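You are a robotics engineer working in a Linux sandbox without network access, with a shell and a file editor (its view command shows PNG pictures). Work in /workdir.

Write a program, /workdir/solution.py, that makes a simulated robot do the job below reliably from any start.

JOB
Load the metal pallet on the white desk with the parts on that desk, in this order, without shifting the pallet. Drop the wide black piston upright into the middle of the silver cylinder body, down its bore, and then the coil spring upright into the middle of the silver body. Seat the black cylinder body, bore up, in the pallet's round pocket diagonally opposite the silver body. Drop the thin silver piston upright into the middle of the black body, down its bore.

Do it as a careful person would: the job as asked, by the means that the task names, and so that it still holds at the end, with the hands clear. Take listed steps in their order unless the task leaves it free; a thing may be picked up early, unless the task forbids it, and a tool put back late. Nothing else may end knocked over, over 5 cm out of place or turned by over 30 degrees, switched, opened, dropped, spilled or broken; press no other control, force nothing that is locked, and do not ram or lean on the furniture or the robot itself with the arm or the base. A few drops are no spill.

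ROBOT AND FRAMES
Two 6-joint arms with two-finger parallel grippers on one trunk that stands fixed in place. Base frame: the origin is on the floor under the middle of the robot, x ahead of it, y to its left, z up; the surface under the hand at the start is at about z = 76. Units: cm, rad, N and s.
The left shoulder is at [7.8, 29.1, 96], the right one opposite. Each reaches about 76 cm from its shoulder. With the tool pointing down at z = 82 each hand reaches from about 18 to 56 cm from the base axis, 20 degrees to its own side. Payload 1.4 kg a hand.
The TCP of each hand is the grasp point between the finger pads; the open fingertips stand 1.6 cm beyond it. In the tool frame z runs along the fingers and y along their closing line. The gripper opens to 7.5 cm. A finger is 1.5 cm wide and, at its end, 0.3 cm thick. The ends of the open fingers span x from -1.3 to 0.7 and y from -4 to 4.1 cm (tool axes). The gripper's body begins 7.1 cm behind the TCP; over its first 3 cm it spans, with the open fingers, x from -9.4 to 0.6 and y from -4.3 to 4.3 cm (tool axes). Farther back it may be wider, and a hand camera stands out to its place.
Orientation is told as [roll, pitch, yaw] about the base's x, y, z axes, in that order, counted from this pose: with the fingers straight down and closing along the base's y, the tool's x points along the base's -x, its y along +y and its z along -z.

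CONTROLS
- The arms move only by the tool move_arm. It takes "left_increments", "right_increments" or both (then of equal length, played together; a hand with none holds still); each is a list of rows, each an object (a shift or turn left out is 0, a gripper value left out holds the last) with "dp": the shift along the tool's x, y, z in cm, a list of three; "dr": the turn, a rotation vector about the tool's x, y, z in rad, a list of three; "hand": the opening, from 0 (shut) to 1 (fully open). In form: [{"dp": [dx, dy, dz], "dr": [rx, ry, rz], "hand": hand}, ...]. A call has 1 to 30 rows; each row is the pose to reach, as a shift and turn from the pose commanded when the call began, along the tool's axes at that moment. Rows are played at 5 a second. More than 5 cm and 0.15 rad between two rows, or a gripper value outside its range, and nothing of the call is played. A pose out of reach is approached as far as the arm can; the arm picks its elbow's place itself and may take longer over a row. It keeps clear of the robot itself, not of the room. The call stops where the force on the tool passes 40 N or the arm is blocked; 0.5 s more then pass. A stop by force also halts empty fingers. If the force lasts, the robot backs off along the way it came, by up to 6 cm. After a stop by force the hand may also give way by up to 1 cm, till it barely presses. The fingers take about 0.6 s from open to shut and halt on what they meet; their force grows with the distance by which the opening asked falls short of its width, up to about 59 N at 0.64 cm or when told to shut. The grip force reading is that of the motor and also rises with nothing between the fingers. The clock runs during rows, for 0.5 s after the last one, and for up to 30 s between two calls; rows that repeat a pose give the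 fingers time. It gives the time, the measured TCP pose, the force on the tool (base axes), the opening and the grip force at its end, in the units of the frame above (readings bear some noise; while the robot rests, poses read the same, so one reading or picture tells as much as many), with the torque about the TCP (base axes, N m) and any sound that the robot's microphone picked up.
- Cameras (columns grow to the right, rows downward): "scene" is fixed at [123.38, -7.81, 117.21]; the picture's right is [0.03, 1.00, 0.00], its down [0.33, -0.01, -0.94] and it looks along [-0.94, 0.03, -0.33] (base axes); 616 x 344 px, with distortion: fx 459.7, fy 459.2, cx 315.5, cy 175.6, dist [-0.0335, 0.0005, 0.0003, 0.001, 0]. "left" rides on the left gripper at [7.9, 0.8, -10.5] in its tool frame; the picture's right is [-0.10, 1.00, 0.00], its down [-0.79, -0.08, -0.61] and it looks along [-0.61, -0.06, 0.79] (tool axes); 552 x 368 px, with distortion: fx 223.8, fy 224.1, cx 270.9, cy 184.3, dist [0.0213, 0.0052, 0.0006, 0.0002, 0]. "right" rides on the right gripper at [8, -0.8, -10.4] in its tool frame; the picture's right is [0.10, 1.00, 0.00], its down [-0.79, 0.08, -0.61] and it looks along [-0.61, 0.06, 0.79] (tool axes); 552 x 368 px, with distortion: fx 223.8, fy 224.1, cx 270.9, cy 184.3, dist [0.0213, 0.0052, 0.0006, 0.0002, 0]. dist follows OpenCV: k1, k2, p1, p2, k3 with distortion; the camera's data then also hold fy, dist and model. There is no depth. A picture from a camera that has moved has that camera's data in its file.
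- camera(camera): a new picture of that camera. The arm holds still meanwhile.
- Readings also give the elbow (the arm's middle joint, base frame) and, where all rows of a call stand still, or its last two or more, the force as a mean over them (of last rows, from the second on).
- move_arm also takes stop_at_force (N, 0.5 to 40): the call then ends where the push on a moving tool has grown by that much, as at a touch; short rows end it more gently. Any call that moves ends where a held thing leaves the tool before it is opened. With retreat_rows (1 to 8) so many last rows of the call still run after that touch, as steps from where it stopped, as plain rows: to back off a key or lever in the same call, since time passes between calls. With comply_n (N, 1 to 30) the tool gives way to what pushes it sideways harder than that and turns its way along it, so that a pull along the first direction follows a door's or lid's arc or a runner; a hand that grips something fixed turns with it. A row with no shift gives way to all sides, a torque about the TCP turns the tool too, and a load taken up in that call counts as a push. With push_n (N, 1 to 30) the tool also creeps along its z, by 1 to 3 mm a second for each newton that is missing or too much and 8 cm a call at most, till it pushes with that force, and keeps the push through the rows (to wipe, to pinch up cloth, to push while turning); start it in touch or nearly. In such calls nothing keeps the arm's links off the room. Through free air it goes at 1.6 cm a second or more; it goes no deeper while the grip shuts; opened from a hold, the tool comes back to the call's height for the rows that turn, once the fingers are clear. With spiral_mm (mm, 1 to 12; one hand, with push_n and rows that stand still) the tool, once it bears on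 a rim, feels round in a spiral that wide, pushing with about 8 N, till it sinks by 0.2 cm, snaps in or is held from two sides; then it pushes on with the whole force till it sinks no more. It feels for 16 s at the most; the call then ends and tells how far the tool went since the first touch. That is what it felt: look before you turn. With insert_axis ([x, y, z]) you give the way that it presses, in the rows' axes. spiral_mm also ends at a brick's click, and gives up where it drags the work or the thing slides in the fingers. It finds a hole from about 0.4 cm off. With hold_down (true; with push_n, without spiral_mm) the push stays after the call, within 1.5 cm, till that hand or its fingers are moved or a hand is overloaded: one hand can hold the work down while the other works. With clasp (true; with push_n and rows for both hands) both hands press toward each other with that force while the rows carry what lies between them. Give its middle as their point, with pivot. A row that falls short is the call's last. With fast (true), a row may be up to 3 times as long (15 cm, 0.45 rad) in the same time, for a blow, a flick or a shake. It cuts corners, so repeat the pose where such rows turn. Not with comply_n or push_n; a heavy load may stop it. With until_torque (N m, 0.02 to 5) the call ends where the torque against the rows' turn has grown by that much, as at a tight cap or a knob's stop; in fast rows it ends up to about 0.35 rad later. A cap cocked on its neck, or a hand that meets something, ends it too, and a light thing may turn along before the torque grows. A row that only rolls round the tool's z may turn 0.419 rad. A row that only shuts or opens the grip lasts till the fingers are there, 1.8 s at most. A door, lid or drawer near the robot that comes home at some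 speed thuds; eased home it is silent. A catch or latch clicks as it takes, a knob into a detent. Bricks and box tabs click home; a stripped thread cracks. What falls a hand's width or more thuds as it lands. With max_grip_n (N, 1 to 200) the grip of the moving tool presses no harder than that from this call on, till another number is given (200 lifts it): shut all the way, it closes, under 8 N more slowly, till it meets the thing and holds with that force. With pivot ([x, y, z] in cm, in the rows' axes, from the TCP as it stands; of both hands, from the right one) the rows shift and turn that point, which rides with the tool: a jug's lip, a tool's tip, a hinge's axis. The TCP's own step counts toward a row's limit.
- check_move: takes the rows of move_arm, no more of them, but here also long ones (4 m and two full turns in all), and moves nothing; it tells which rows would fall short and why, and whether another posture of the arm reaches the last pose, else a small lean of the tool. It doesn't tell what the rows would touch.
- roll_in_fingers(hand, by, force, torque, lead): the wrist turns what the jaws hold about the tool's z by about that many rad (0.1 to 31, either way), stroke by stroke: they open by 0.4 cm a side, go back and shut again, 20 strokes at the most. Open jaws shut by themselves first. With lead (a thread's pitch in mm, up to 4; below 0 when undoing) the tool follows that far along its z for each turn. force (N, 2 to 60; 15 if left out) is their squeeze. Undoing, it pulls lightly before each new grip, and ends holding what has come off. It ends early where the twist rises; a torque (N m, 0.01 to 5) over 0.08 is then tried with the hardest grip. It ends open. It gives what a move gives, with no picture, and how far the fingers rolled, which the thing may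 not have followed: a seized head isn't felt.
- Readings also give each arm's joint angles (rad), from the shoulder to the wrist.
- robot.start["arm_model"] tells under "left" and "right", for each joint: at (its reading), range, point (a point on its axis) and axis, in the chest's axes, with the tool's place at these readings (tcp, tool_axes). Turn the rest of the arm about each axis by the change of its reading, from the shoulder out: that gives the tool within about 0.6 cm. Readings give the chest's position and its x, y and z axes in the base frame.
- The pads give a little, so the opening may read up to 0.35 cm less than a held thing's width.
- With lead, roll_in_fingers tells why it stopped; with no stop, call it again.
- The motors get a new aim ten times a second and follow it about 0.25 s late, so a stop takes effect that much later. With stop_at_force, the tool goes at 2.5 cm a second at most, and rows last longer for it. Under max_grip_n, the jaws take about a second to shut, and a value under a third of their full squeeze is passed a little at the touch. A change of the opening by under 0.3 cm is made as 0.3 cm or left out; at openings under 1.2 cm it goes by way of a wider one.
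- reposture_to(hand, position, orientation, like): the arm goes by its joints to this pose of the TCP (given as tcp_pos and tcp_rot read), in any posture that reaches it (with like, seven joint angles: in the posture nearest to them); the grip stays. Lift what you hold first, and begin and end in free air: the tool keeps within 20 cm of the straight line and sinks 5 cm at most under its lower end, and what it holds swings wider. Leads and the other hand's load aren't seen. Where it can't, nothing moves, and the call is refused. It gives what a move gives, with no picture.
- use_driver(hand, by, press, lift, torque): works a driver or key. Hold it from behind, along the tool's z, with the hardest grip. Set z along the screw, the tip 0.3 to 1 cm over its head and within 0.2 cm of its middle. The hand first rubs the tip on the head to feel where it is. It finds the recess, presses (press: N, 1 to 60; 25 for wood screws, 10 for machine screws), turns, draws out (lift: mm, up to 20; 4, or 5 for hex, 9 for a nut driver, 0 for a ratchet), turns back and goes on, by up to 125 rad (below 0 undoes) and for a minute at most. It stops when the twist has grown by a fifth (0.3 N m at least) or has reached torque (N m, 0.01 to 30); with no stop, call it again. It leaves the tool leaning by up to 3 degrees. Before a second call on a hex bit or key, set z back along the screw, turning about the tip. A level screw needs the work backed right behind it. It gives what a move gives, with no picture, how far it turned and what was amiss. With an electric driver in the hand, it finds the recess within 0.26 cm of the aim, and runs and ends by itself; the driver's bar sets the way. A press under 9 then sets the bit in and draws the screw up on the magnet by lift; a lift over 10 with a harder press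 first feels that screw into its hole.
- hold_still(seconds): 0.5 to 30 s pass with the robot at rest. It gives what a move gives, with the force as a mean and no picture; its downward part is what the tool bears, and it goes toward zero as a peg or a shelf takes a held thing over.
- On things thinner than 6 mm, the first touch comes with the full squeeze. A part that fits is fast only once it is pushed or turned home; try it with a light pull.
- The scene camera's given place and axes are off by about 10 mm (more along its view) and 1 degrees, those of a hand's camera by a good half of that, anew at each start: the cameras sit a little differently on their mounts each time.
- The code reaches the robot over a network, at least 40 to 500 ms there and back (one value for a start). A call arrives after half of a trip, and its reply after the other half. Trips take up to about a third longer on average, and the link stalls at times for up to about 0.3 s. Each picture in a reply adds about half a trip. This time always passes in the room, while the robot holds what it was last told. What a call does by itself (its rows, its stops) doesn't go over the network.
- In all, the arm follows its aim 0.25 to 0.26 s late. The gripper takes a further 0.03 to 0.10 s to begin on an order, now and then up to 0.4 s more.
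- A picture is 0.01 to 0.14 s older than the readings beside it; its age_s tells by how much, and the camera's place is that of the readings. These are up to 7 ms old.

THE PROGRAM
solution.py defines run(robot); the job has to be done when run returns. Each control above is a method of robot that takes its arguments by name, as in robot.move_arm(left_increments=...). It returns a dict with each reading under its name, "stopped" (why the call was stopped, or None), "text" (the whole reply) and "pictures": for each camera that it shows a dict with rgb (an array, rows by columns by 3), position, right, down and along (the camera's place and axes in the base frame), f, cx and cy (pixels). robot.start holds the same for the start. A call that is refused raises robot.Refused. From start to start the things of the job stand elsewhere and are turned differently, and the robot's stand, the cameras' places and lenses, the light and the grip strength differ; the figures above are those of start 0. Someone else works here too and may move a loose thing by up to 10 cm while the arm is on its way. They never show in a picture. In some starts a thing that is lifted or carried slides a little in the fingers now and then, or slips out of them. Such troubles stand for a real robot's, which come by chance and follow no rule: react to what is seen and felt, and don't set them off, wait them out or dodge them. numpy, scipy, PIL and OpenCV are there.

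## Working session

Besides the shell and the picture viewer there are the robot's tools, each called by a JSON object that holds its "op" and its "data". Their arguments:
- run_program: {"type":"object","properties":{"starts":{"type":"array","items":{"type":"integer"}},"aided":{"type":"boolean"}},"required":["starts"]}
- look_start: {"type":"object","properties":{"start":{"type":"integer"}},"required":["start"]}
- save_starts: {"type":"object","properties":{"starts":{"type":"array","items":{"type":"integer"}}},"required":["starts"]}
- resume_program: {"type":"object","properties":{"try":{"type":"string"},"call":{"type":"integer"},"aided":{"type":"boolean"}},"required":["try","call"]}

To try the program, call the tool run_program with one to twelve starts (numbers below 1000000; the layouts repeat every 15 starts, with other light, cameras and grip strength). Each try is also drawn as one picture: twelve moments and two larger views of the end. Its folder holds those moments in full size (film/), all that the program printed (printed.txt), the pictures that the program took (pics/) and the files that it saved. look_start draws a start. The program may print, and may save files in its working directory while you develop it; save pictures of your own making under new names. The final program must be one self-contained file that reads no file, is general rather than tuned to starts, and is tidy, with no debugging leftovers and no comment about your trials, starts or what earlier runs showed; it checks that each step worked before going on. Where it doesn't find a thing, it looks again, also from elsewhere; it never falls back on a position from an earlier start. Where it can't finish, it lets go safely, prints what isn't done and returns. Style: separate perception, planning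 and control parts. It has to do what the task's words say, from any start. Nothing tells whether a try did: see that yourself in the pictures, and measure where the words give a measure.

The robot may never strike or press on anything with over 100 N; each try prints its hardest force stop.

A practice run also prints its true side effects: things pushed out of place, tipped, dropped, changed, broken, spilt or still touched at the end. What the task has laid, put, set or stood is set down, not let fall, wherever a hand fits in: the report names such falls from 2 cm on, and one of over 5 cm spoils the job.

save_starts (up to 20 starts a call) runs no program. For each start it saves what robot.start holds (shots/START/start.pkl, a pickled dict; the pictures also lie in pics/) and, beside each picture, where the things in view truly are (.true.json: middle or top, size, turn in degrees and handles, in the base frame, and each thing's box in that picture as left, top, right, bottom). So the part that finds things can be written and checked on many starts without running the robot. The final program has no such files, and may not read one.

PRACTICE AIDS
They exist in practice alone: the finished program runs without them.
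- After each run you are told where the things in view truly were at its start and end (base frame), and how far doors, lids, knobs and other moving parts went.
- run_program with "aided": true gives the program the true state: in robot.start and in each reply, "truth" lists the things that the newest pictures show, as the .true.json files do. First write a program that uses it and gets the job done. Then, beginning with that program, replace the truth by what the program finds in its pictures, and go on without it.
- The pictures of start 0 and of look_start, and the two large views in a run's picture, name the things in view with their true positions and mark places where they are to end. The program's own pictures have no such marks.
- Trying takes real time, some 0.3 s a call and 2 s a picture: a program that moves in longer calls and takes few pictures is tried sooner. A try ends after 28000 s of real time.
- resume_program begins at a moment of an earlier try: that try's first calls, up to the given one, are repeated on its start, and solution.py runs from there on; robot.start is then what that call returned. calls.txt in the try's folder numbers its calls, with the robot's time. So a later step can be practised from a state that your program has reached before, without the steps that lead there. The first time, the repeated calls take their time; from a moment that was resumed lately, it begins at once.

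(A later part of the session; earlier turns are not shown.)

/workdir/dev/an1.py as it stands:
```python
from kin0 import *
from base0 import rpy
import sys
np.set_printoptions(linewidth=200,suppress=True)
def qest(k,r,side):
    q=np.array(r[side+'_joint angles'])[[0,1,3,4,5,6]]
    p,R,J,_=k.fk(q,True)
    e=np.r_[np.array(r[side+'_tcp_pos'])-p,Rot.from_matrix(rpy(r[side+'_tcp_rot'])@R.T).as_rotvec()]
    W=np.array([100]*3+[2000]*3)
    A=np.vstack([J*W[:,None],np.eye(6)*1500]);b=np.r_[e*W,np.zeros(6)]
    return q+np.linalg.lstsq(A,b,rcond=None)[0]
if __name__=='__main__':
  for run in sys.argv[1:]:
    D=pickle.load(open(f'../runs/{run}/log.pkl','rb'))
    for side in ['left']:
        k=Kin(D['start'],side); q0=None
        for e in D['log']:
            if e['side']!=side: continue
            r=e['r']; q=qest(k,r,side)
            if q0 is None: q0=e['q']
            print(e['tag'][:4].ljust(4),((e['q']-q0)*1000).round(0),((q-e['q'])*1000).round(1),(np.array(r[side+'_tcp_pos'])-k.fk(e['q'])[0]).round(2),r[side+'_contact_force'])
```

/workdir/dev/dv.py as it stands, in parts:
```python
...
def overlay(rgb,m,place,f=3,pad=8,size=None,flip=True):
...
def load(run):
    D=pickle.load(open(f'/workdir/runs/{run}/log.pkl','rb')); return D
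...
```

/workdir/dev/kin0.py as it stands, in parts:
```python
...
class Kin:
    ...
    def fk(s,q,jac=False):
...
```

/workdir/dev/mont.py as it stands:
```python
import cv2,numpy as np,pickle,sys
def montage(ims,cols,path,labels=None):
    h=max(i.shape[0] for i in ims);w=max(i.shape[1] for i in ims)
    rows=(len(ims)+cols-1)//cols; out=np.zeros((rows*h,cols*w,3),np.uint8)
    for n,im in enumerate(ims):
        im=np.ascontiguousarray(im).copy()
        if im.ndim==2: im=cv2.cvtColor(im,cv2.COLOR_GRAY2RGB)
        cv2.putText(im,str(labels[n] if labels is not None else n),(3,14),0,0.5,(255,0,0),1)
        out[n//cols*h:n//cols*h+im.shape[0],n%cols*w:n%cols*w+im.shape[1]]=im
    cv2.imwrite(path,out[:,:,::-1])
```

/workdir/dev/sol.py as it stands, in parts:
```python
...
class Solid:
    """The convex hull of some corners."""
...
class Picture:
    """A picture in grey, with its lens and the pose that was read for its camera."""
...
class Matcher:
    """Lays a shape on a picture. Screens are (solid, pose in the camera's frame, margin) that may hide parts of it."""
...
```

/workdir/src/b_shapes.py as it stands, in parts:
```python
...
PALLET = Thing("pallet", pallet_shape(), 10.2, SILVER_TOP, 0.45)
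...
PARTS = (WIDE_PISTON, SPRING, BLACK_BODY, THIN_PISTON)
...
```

View /workdir/runs/008_start5/film.png

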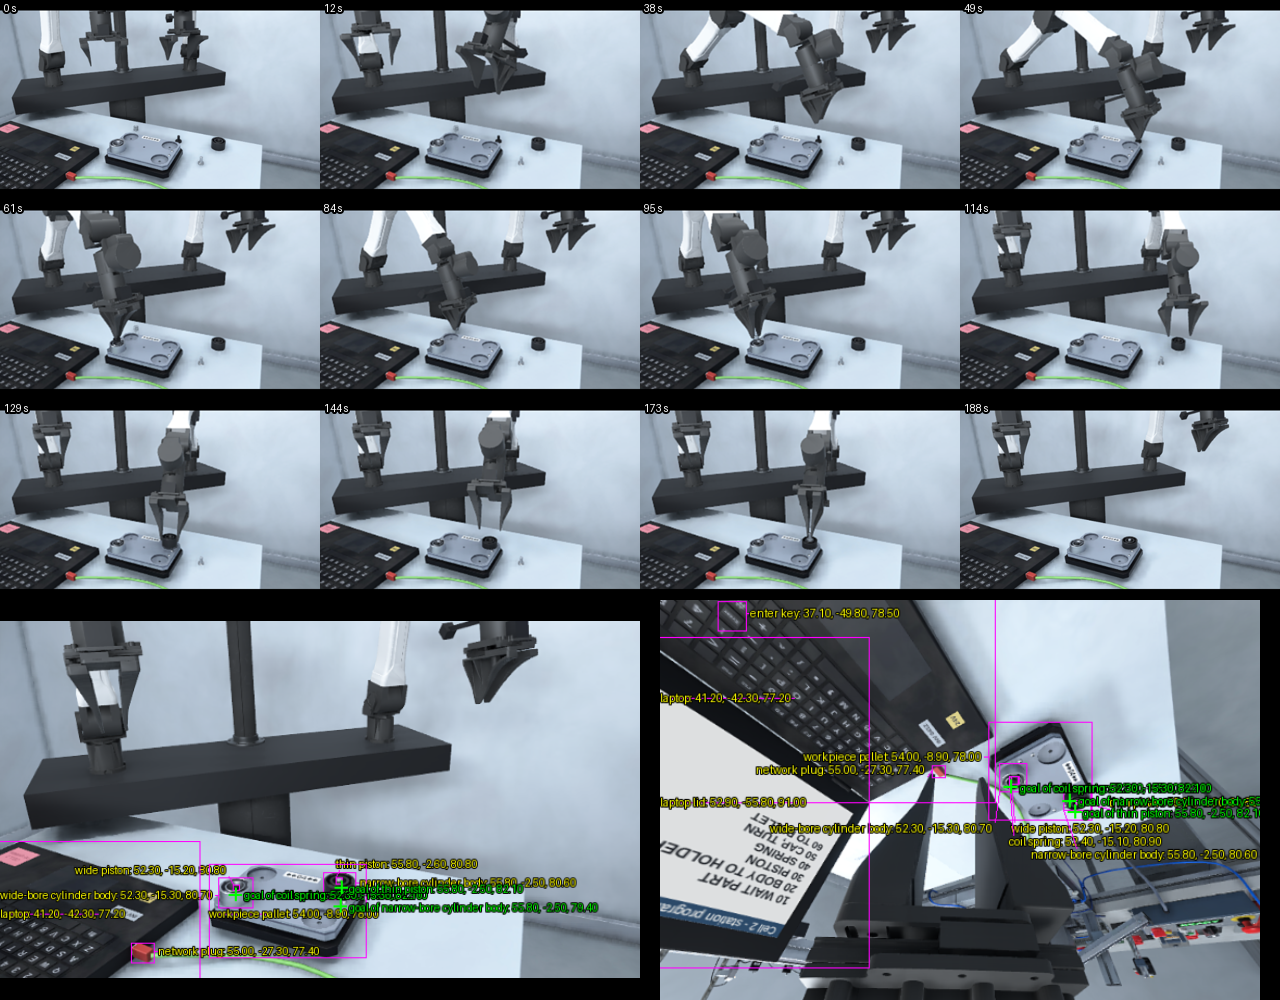

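```bash
cd /workdir; sed -n '12,135p' runs/008_start5/printed.txt | cut -c1-200
```

```text
[18] {'cost': 1.38, 'side': 'right', 'pitch': 0.44, 'pick_heading': 0.65, 'place_heading': 0.3, 'tilt': -0.13} 4.8s
[19]    go n 9 miss [-0.24  0.55 -0.55]
[20] r wide black  q 0.91 sup 57 inn [ 0.2  0.5 -0.3  1.8 -1.4 -0. ] err [-0.06  0.38  0.48] tilt 0/0
[21]    go n 3 miss [-0.79  0.28 -0.53]
[22] r wide black  q 0.90 sup 61 inn [ 0.1  0.2 -0.3  2.  -0.3  0.1] err [-0.01  0.29  0.45] tilt 0/0
[23]    go n 4 miss [ 0.23 -0.24  1.18]
[24] r wide black  q 0.87 sup 63 inn [ 0.4  0.  -0.3  0.4 -1.5 -0.1] err [0.03 0.22 0.41] tilt 0/0
[25]    go n 1 miss [ 0.69 -0.52  1.06]
[26]    go n 1 miss [-0.05  0.28 -0.61]
[27]    go n 1 miss [ 0.02  0.92 -0.1 ]
[28]    go n 1 miss [ 1.09  0.17 -0.39]
[29] width 0 -> 0.62 47.6
[30] r wide black  q 0.98 sup 33 inn [ 2.4  1.8 -1.6  8.5  2.2 -0.2] held [0.74 0.02 2.52] ax [-0.42 -0.01 -0.91] sd [ 0.34  0.29  0.4  16.08 12.5 ] err [ 0.44  0.22 -0.57] tilt 0/1
[31]    go n 4 miss [-0.03  0.35 -2.67] foot [ 96.78 163.76 -41.48] F [0.4, 0.3, -2.4]
[32] r wide black  q 0.96 sup 33 inn [ 0.8  0.6 -0.6 -0.5 -5.7 -0.3] held [0.73 0.02 2.54] ax [-0.42 -0.01 -0.91] sd [ 0.31  0.27  0.39 12.49 11.02] err [ 0.41  0.11 -0.8 ] tilt 0/1
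[33]    go n 17 miss [ 0.15 -1.44  0.7 ] foot [-1.11 -0.28 14.09] F [-5.6, -0.7, -0.5]
[34] r wide black  q 0.83 sup 32 inn [ 0.6  0.5 -0.5 -1.2 21.2 -0.2] held [0.71 0.02 2.56] ax [-0.42 -0.01 -0.91] sd [ 0.31  0.26  0.38 10.67 10.14] err [ 0.87  0.67 -1.07] tilt 8/7
[35]    go n 2 miss [-0.61  0.27 -0.46] foot [-2.13 -0.05  4.51] F [0.5, 1.1, 1.4]
[36] r wide black  q 0.69 sup 34 inn [ 0.1 -0.3 -4.2 -8.4  1.7  0. ] held [ 0.89 -0.    2.94] ax [-0.42 -0.01 -0.91] sd [ 0.39  0.32  0.46 12.49 25.21] err [ 0.43  0.48 -5.11] tilt 8/7
[37]    go n 1 miss [0.33 0.43 2.76] foot [-1.27  0.63  7.2 ] F [-3.7, -2.0, -2.0]
[38]    go n 1 miss [ 0.03 -0.48 -0.6 ] foot [-1.49 -1.14  3.86] F [5.5, 1.5, -0.3]
[39]    go n 1 miss [-0.7   1.28 -0.73] foot [-2.31  0.06  3.77] F [-0.8, -0.1, -0.9]
[40]    go n 1 miss [ 0.09 -0.67 -0.73] foot [-1.3   0.23  1.25] F [0.3, -0.1, 1.2]
[41]    go n 1 miss [ 0.3  -0.25  0.15] foot [-1.11  1.22  0.14] F [-5.5, -1.8, -0.5]
[42]    go n 1 miss [ 0.8  -0.17 -1.58] foot [-0.12 -0.05 -3.6 ] F [-7.1, -2.2, 0.3]
[43]    go n 1 miss [ 0.32  0.22 -0.11] foot [ 0.19  0.21 -4.15] F [-5.9, -1.8, -0.3]
[44]    go n 1 miss [ 1.38 -0.13  2.46] foot [ 1.94 -0.28 -3.56] F [1.2, 0.6, -0.6]
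[45]    go n 1 miss [1.07 0.08 3.73] foot [ 2.16 -0.34 -4.27] F [3.8, 1.1, 4.8]
[46]    go n 1 miss [ 0.73 -0.09  5.62] foot [ 2.33 -0.19 -4.36] F [1.3, -0.4, 3.4]
[47] r wide black  q 0.00 sup 0 inn [0. 0. 0. 0. 0. 0.] held [ 0.89 -0.    2.95] ax [-0.42 -0.01 -0.91] sd [ 0.39  0.32  0.46 12.49 25.21] err [ 0.57  0.57 -4.95] tilt 7/7
[48] width 1.8 -> 1.82 0.1
[49]    go n 6 miss [ 0.55 -0.54  0.72]
[50] ===== coil spring
[50] {'cost': 2.45, 'side': 'right', 'pitch': 0.35, 'pick_heading': 0.65, 'place_heading': 0.3, 'tilt': 0.0} 2.3s
[51]    go n 9 miss [0.03 0.8  0.48]
[52] r coil spring q 0.94 sup 49 inn [-0.2  0.2 -0.1 -0.  -0.6  0. ] err [-0.27  0.12 -0.01] tilt 0/0
[53]    go n 3 miss [-1.69  0.61 -0.68]
[54] r coil spring q 0.89 sup 49 inn [ 0.1  0.2 -0.1  0.1  0.  -0. ] err [-0.38  0.15 -0.01] tilt 0/0
[55]    go n 1 miss [ 1.13 -0.24 -0.27]
[56]    go n 4 miss [-0.08  0.11 -0.11]
[57] r coil spring q 0.88 sup 49 inn [ 0.5  0.  -0.1 -0.1  0.  -0.1] err [-0.33  0.17 -0.01] tilt 0/0
[58] width 0 -> 1.44 14.7
[59] r coil spring q 0.88 sup 24 inn [  0.2   1.1  -0.5 -10.2  64.9  -0.2] held [0.23 0.03 2.25] ax [-0.35  0.   -0.94] sd [ 0.34  0.32  0.4  26.08 14.48] err [-0.32  0.91 -0.05] tilt 0/1
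[60]    go n 4 miss [ 0.53 -0.66  0.78] foot [-55.62 170.93 -37.46] F [-0.3, 0.0, -2.4]
[61] r coil spring q 0.92 sup 24 inn [ -0.1   0.1  -0.1 -33.9  48.8  -0.1] held [0.22 0.03 2.27] ax [-0.37  0.02 -0.93] sd [ 0.33  0.31  0.39 23.25 13.69] err [-0.22  1.78 -0.45] tilt 0/2
[62]    go n 16 miss [ 0.08  0.04 -0.04] foot [ 0.26  0.64 13.33] F [-1.4, 0.9, -0.2]
[63] r coil spring q 0.75 sup 24 inn [ -0.7   0.1   0.5 -79.   75.   -0.8] held [0.26 0.09 2.18] ax [-0.46  0.01 -0.89] sd [ 0.5   0.38  0.42 22.26 32.85] err [0.48 1.6  0.02] tilt 2/6
[64]    go n 2 miss [-1.4  -0.45  0.04] foot [-1.54 -0.9   5.01] F [4.2, 1.3, -0.8]
[65] r coil spring q 0.71 sup 15 inn [-1.  -0.  -5.9  1.2 21.8  0.2] held [0.55 0.15 2.72] ax [-0.48 -0.01 -0.88] sd [ 0.65  0.43  0.5  23.87 52.6 ] err [ 0.36  2.13 -6.54] tilt 7/1
[66]    go n 1 miss [-0.64 -0.41 -0.6 ] foot [-0.77 -0.4   3.9 ] F [3.6, 0.4, -0.4]
[67]    go n 1 miss [-0.69  0.01 -0.26] foot [-0.61 -0.16  4.31] F [1.6, 0.7, -0.9]
[68]    go n 1 miss [ 0.28 -0.24  2.38] foot [ 0.39 -0.3   4.43] F [-4.5, -1.4, 0.4]
[69]    go n 1 miss [0.89 0.24 0.88] foot [ 0.96 -0.67  0.93] F [0.4, 0.5, 1.9]
[70]    go n 1 miss [0.41 0.51 0.39] foot [ 0.45 -0.4  -1.57] F [0.0, -1.3, 1.1]
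[71]    go n 1 miss [-0.08 -0.8   0.71] foot [-0.01  0.15 -3.27] F [-0.2, 0.5, 1.0]
[72] r coil spring q 0.64 sup 25 inn [  1.9   0.5   5.2 -52.2 -25.4  -3.2] held [0.24 0.08 2.23] ax [-0.49  0.03 -0.87] sd [ 0.79  0.5   0.49 22.42 38.23] err [ 1.91  1.32 -0.06] tilt 9/2
[73] width 2.5 -> 2.52 0.1
[74]    go n 6 miss [ 0.47 -1.39 -0.43]
[75] ===== black cylinder body
[75] {'cost': 1.32, 'side': 'left', 'pitch': 0.61, 'pick_heading': -0.34, 'place_heading': -0.58, 'tilt': 0.07} 3.9s
[76]    go n 9 miss [0.3  0.62 3.05]
[77]    go n 11 miss [ 1.12 -0.4  -2.32]
[78] l black cylin q 0.73 sup 120 inn [ 0.6 -0.5 -0.9 -2.1  0.5 -0.1] err [-0.05  0.26 -0.05] tilt 0/0
[79]    go n 3 miss [-0.42  0.45 -0.57]
[80] l black cylin q 0.73 sup 120 inn [ 0.3 -0.6 -0.6 -1.7  2.  -0.3] err [-0.05  0.33 -0.09] tilt 0/0
[81]    go n 4 miss [ 0.39 -0.11  0.96]
[82] l black cylin q 0.77 sup 116 inn [ 0.5 -0.3 -0.2  0.4  2.6 -0.3] err [ 0.06  0.31 -0.12] tilt 0/0
[83]    go n 1 miss [0.6  0.2  0.81]
[84] width 0 -> 3.91 26.3
[85] l black cylin q 0.79 sup 98 inn [ 0.6 -0.1  0.   3.8  4.5 -0. ] held [1.   0.01 2.48] ax [-0.59 -0.   -0.81] sd [0.38 0.21 0.3  6.07 5.2 ] err [ 0.45  0.2  -0.02] tilt 0/0
[86]    go n 4 miss [ 0.79  0.35 -1.74] foot [-43.67 143.92 -22.31] F [0.7, 0.3, -2.8]
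[87] l black cylin q 0.80 sup 98 inn [ 0.4 -0.2 -0.1  0.9 -0.9 -0.1] held [0.98 0.01 2.5 ] ax [-0.59 -0.   -0.81] sd [0.34 0.18 0.29 4.45 4.22] err [ 1.08  0.05 -0.13] tilt 0/1
[88]    go n 14 miss [ 0.14 -1.04 -0.28] foot [ 1.89 -1.1  31.81] F [-5.5, 4.8, -0.2]
[89] l black cylin q 0.77 sup 98 inn [ 0.2 -0.1 -0.2  0.2  5.7 -0. ] held [0.98 0.01 2.51] ax [-0.59 -0.   -0.81] sd [0.32 0.16 0.28 3.72 3.81] err [ 1.02 -0.62 -0.79] tilt 5/5
[90]    go n 5 miss [-1.23  1.24 -0.07] foot [ 0.23 -0.1   4.86] F [1.1, -0.2, 1.6]
[91] l pallet q 0.60 sup 192 inn [-0.  -0.2 -0.2  0.3 -1.6  0.9]
[91] l black cylin q 0.71 sup 98 inn [ 0.  -0.1 -0.1 -0.6  5.7 -0. ] held [0.98 0.01 2.51] ax [-0.59 -0.   -0.81] sd [0.31 0.16 0.28 3.32 3.57] err [ 0.63  0.08 -0.4 ] tilt 5/4
[92]    go n 1 miss [ 0.84 -0.1  -1.28] foot [ 2.29 -0.04  3.11] F [-5.0, 3.9, -0.2]
[93]    go n 1 miss [ 0.82 -1.62 -0.88] foot [ 2.3  -0.16  3.54] F [3.0, -1.4, -3.1]
[94]    go n 1 miss [ 0.68  1.37 -1.15] foot [2.16 1.22 3.36] F [4.8, -1.3, -0.2]
[95]    go n 1 miss [-1.09  0.22 -1.25] foot [0.32 0.65 3.19] F [3.3, -2.4, -2.2]
[96]    go n 1 miss [-0.16 -0.27 -0.41] foot [ 1.33 -0.24  4.09] F [-1.7, 0.8, -1.4]
[97]    go n 1 miss [-0.08  0.03  0.3 ] foot [ 1.44 -2.52  2.23] F [-0.5, 0.1, 0.9]
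[98]    go n 1 miss [-0.98 -0.17  0.86] foot [ 0.52 -1.17  0.86] F [-3.3, 1.7, 1.8]
[99]    go n 1 miss [-0.38 -1.    2.89] foot [ 0.6  -1.12  0.85] F [-0.3, -0.4, 2.9]
[100]    go n 1 miss [ 0.25 -0.74  2.1 ] foot [ 0.31 -0.81 -1.85] F [1.5, 0.5, 2.0]
[101]    go n 1 miss [ 0.76 -0.72  3.02] foot [ 0.34 -0.79 -2.93] F [0.2, -2.0, 2.6]
[102]    go n 1 miss [ 1.24 -0.49  4.03] foot [ 0.35 -0.55 -3.88] F [0.1, 0.7, 1.7]
[103]    go n 1 miss [ 2.27 -0.37  4.77] foot [ 0.99 -0.18 -5.07] F [3.8, -2.6, 1.9]
[104] l pallet q 0.57 sup 178 inn [ 0.1 -0.1 -0.6 -0.3 -2.3  0.7]
[104] l black cylin q 0.74 sup 71 inn [-0.1  0.1 -0.   0.9  5.3  0. ] held [0.98 0.01 2.51] ax [-0.59 -0.   -0.81] sd [0.3  0.15 0.28 3.03 3.39] err [ 0.28 -0.29 -1.02] tilt 6/5
[105] width 5.0 -> 5.02 0.0
[106]    go n 6 miss [-0.6  -0.95 -0.25]
[107] l black cylin q 0.53 sup 120 inn [-0.6  0.  -0.  -0.5 -0.8  0. ] err [ 0.52 -0.31 -0.91] tilt 0/0
[107] ===== thin silver piston
[107] {'cost': 2.16, 'side': 'left', 'pitch': 0.75, 'pick_heading': -0.44, 'place_heading': -0.58, 'tilt': 0.13} 3.5s
[108]    go n 2 miss [-0.09 -0.4   0.82]
[109]    go n 3 miss [ 0.97 -0.3   5.78]
[110] l thin silver q 0.66 sup 68 inn [-0.  -1.  -0.4 -1.9 -1.2  0. ] err [-0.36 -0.71  0.46] tilt 0/0
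[111]    go n 3 miss [-1.51 -0.53  0.81]
[112] l thin silver q 0.55 sup 64 inn [ 0.3 -0.3 -0.2 -0.6 -0.6  0. ] err [-0.31 -0.74  0.45] tilt 0/0
[113]    go n 5 miss [-2.37 -1.2  -1.89]
[114] l thin silver q 0.53 sup 59 inn [ 1.4 -1.  -0.2 -0.6  0.1 -0. ] err [-0.28 -0.76  0.48] tilt 0/0
[115]    go n 1 miss [0.23 0.02 0.44]
[116] width 0 -> 0.65 42.9
[117] l thin silver q 0.48 sup 44 inn [  -0.4    0.3    2.4  -63.7 -215.9    0.3] held [1.19 0.02 2.16] ax [-0.53 -0.04 -0.85] sd [ 0.67  0.4   0.6  19.34 26.82] err [-1.37 -0.13  1.32] tilt 0/12
[118]    go n 4 miss [ 1.88 -0.51 -0.04] foot [ 21.71  81.05 -34.29] F [1.7, -0.9, -2.5]
[119] l thin silver q 0.48 sup 45 inn [  0.2  -0.1  -0.2 -13.5 -18.6   1.1] held [1.18 0.02 2.18] ax [-0.52 -0.04 -0.85] sd [ 0.56  0.33  0.53 15.77 20.9 ] err [-1.86  0.21  1.85] tilt 1/13
[120]    go n 10 miss [ 0.76 -0.04  0.07] foot [ 2.35  1.14 17.04] F [-5.6, 3.2, -0.5]
[121] l thin silver q 0.44 sup 48 inn [-0.  -0.4 -0.8  1.5 55.4  0.4] held [1.16 0.01 2.28] ax [-0.55 -0.03 -0.84] sd [ 0.47  0.27  0.43 13.4  17.33] err [-0.86 -0.03  1.21] tilt 4/7
[122]    go n 2 miss [-0.77  0.44 -1.65] foot [0.73 0.28 3.27] F [6.3, -2.4, 0.4]
[123] l thin silver q 0.57 sup 43 inn [ -0.3  -0.4  -1.5  18.  148.5  -0.6] held [ 1.27 -0.04  2.36] ax [-0.66  0.02 -0.76] sd [ 0.6   0.29  0.33 11.02 16.88] err [ 0.11 -0.64  0.22] tilt 3/1
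[124]    go n 2 miss [-0.28  0.15 -1.46] foot [ 1.06 -0.68  3.05] F [4.0, -2.4, -1.1]
[125]    go n 1 miss [-0.29  0.75 -0.79] foot [ 1.21 -0.96  3.69] F [5.6, -4.2, -1.7]
[126]    go n 1 miss [ 0.28 -0.29  0.52] foot [1.76 0.63 5.03] F [-0.7, 0.8, -1.4]
[127]    go n 1 miss [ 0.8  -2.04  0.36] foot [ 2.34 -0.05  4.89] F [1.8, -0.6, -0.6]
[128]    go n 1 miss [0.79 0.58 1.63] foot [ 2.44 -0.85  3.78] F [0.8, 0.7, 1.9]
[129]    go n 1 miss [0.09 0.23 1.56] foot [ 1.57 -1.06  1.53] F [-6.1, 3.6, 0.5]
[130]    go n 1 miss [1.23 0.11 2.57] foot [ 2.37 -0.03  0.69] F [0.5, -0.8, 0.8]
[131]    go n 1 miss [ 2.91 -0.65  4.  ] foot [3.19 0.5  0.28] F [2.4, -1.4, 1.7]
[132]    go n 1 miss [ 4.15 -0.03  5.85] foot [ 4.02 -0.21  0.15] F [2.9, -0.9, 2.4]
[133]    go n 1 miss [ 4.73 -0.5   7.95] foot [ 4.1  -0.99  0.26] F [4.3, -2.9, 2.3]
[134]    go n 1 miss [6.33 0.61 9.77] foot [ 5.42 -0.77  0.26] F [2.4, -2.2, 4.3]
[135] l pallet q 0.57 sup 169 inn [-0.   0.2  0.1 -0.7 -1.3  0.4]
```

```bash
cd /workdir/dev; cat > t5.py <<'E'
from dv import *
from kin0 import Kin
from an1 import qest
for run in ('006_start13','006_start5','005_start0'):
  D=load(run)
  for side in('left','right'):
    k=Kin(D['start'],side); R=[]
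    for e in D['log']:
        if e['kind']!='move' or e['side']!=side or 'q' not in e: continue
        r=e['r']; q=qest(k,r,side); J=k.fk(q,True)[2]
        tau=J[:3].T@np.array(r[side+'_contact_force'])/100+J[3:].T@np.array(r[side+'_ft_torque'])
        R.append((e['q']-q,tau))
    if len(R)<5: continue
    R=np.array(R); print(run,side,len(R))
    for j in range(6):
        A=np.c_[R[:,0,j],np.ones(len(R))]; x=np.linalg.lstsq(A,R[:,1,j],rcond=None)[0]
        print('  j',j+1,x.round(2),'res',(R[:,1,j]-A@x).std().round(3),'tau sd',R[:,1,j].std().round(3), 'corr %.2f'%np.corrcoef(R[:,0,j],R[:,1,j])[0,1])
E
python t5.py
cat > v1.py <<'E'
from dv import *
def show(run,sel,path='../view/a.png',cols=6,size=(260,260),pad=14,key='pose'):
    D=pickle.load(open(f'../runs/{run}/rec.pkl','rb')); TH={t.name:t for t in PARTS+(PALLET,)}; ims=[];lab=[]
    for f in D['fits']:
        if sel(f):
            m=Matcher(Picture(f['data']),TH[f['name']].shape,[(Solid(a),b,c) for a,b,c in f['scr']])
            ims.append(overlay(f['data']['rgb'],m,f[key],size=size,pad=pad,flip=f['source']!='scene')); lab.append('%d %.2f'%(f['n'],f['q']))
    montage(ims,cols,path,lab)
if __name__=='__main__': show(sys.argv[1],eval('lambda f:'+sys.argv[2]))
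E
python v1.py 008_start5 "f['name']!='pallet' and f['n'] not in (22,54,80,112,32,61,87,119)"
```

```text
006_start13 left 40
  j 1 [8.61 0.02] res 0.297 tau sd 0.299 corr 0.10
  j 2 [-8.33  0.14] res 0.904 tau sd 0.911 corr -0.12
  j 3 [-87.6   -0.19] res 1.181 tau sd 1.412 corr -0.55
  j 4 [43.79  0.06] res 1.105 tau sd 1.143 corr 0.26
  j 5 [ 2.21 -0.01] res 0.102 tau sd 0.102 corr 0.08
  j 6 [-7.43 -0.  ] res 0.089 tau sd 0.097 corr -0.39
006_start13 right 47
  j 1 [-24.44  -0.07] res 0.255 tau sd 0.263 corr -0.24
  j 2 [11.35  0.17] res 0.677 tau sd 0.691 corr 0.20
  j 3 [-91.63   0.02] res 0.922 tau sd 1.354 corr -0.73
  j 4 [65.58  0.11] res 0.878 tau sd 1.049 corr 0.55
  j 5 [-10.04   0.01] res 0.094 tau sd 0.106 corr -0.45
  j 6 [-2.91  0.  ] res 0.097 tau sd 0.098 corr -0.13
006_start5 left 33
  j 1 [-56.33   0.01] res 0.401 tau sd 0.438 corr -0.40
  j 2 [4.72 0.17] res 1.029 tau sd 1.032 corr 0.06
  j 3 [-68.84   0.1 ] res 1.315 tau sd 1.637 corr -0.60
  j 4 [39.78  0.14] res 1.259 tau sd 1.307 corr 0.27
  j 5 [ 3.2  -0.02] res 0.136 tau sd 0.137 corr 0.12
  j 6 [-11.41   0.  ] res 0.116 tau sd 0.13 corr -0.46
006_start5 right 41
  j 1 [-18.02  -0.02] res 0.271 tau sd 0.276 corr -0.20
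  j 2 [1.65 0.07] res 0.577 tau sd 0.577 corr 0.04
  j 3 [-69.94  -0.32] res 0.945 tau sd 1.147 corr -0.57
  j 4 [29.69 -0.08] res 0.885 tau sd 0.907 corr 0.22
  j 5 [-10.18  -0.  ] res 0.103 tau sd 0.114 corr -0.44
  j 6 [-0.36  0.01] res 0.074 tau sd 0.074 corr -0.02
005_start0 left 204
  j 1 [-59.08  -0.07] res 0.287 tau sd 0.302 corr -0.31
  j 2 [9.78 0.19] res 0.802 tau sd 0.805 corr 0.09
  j 3 [-2.31  0.53] res 1.386 tau sd 1.386 corr -0.01
  j 4 [-82.71   0.28] res 1.061 tau sd 1.142 corr -0.37
  j 5 [3.11 0.02] res 0.088 tau sd 0.089 corr 0.10
  j 6 [-9.69 -0.03] res 0.035 tau sd 0.038 corr -0.39
```

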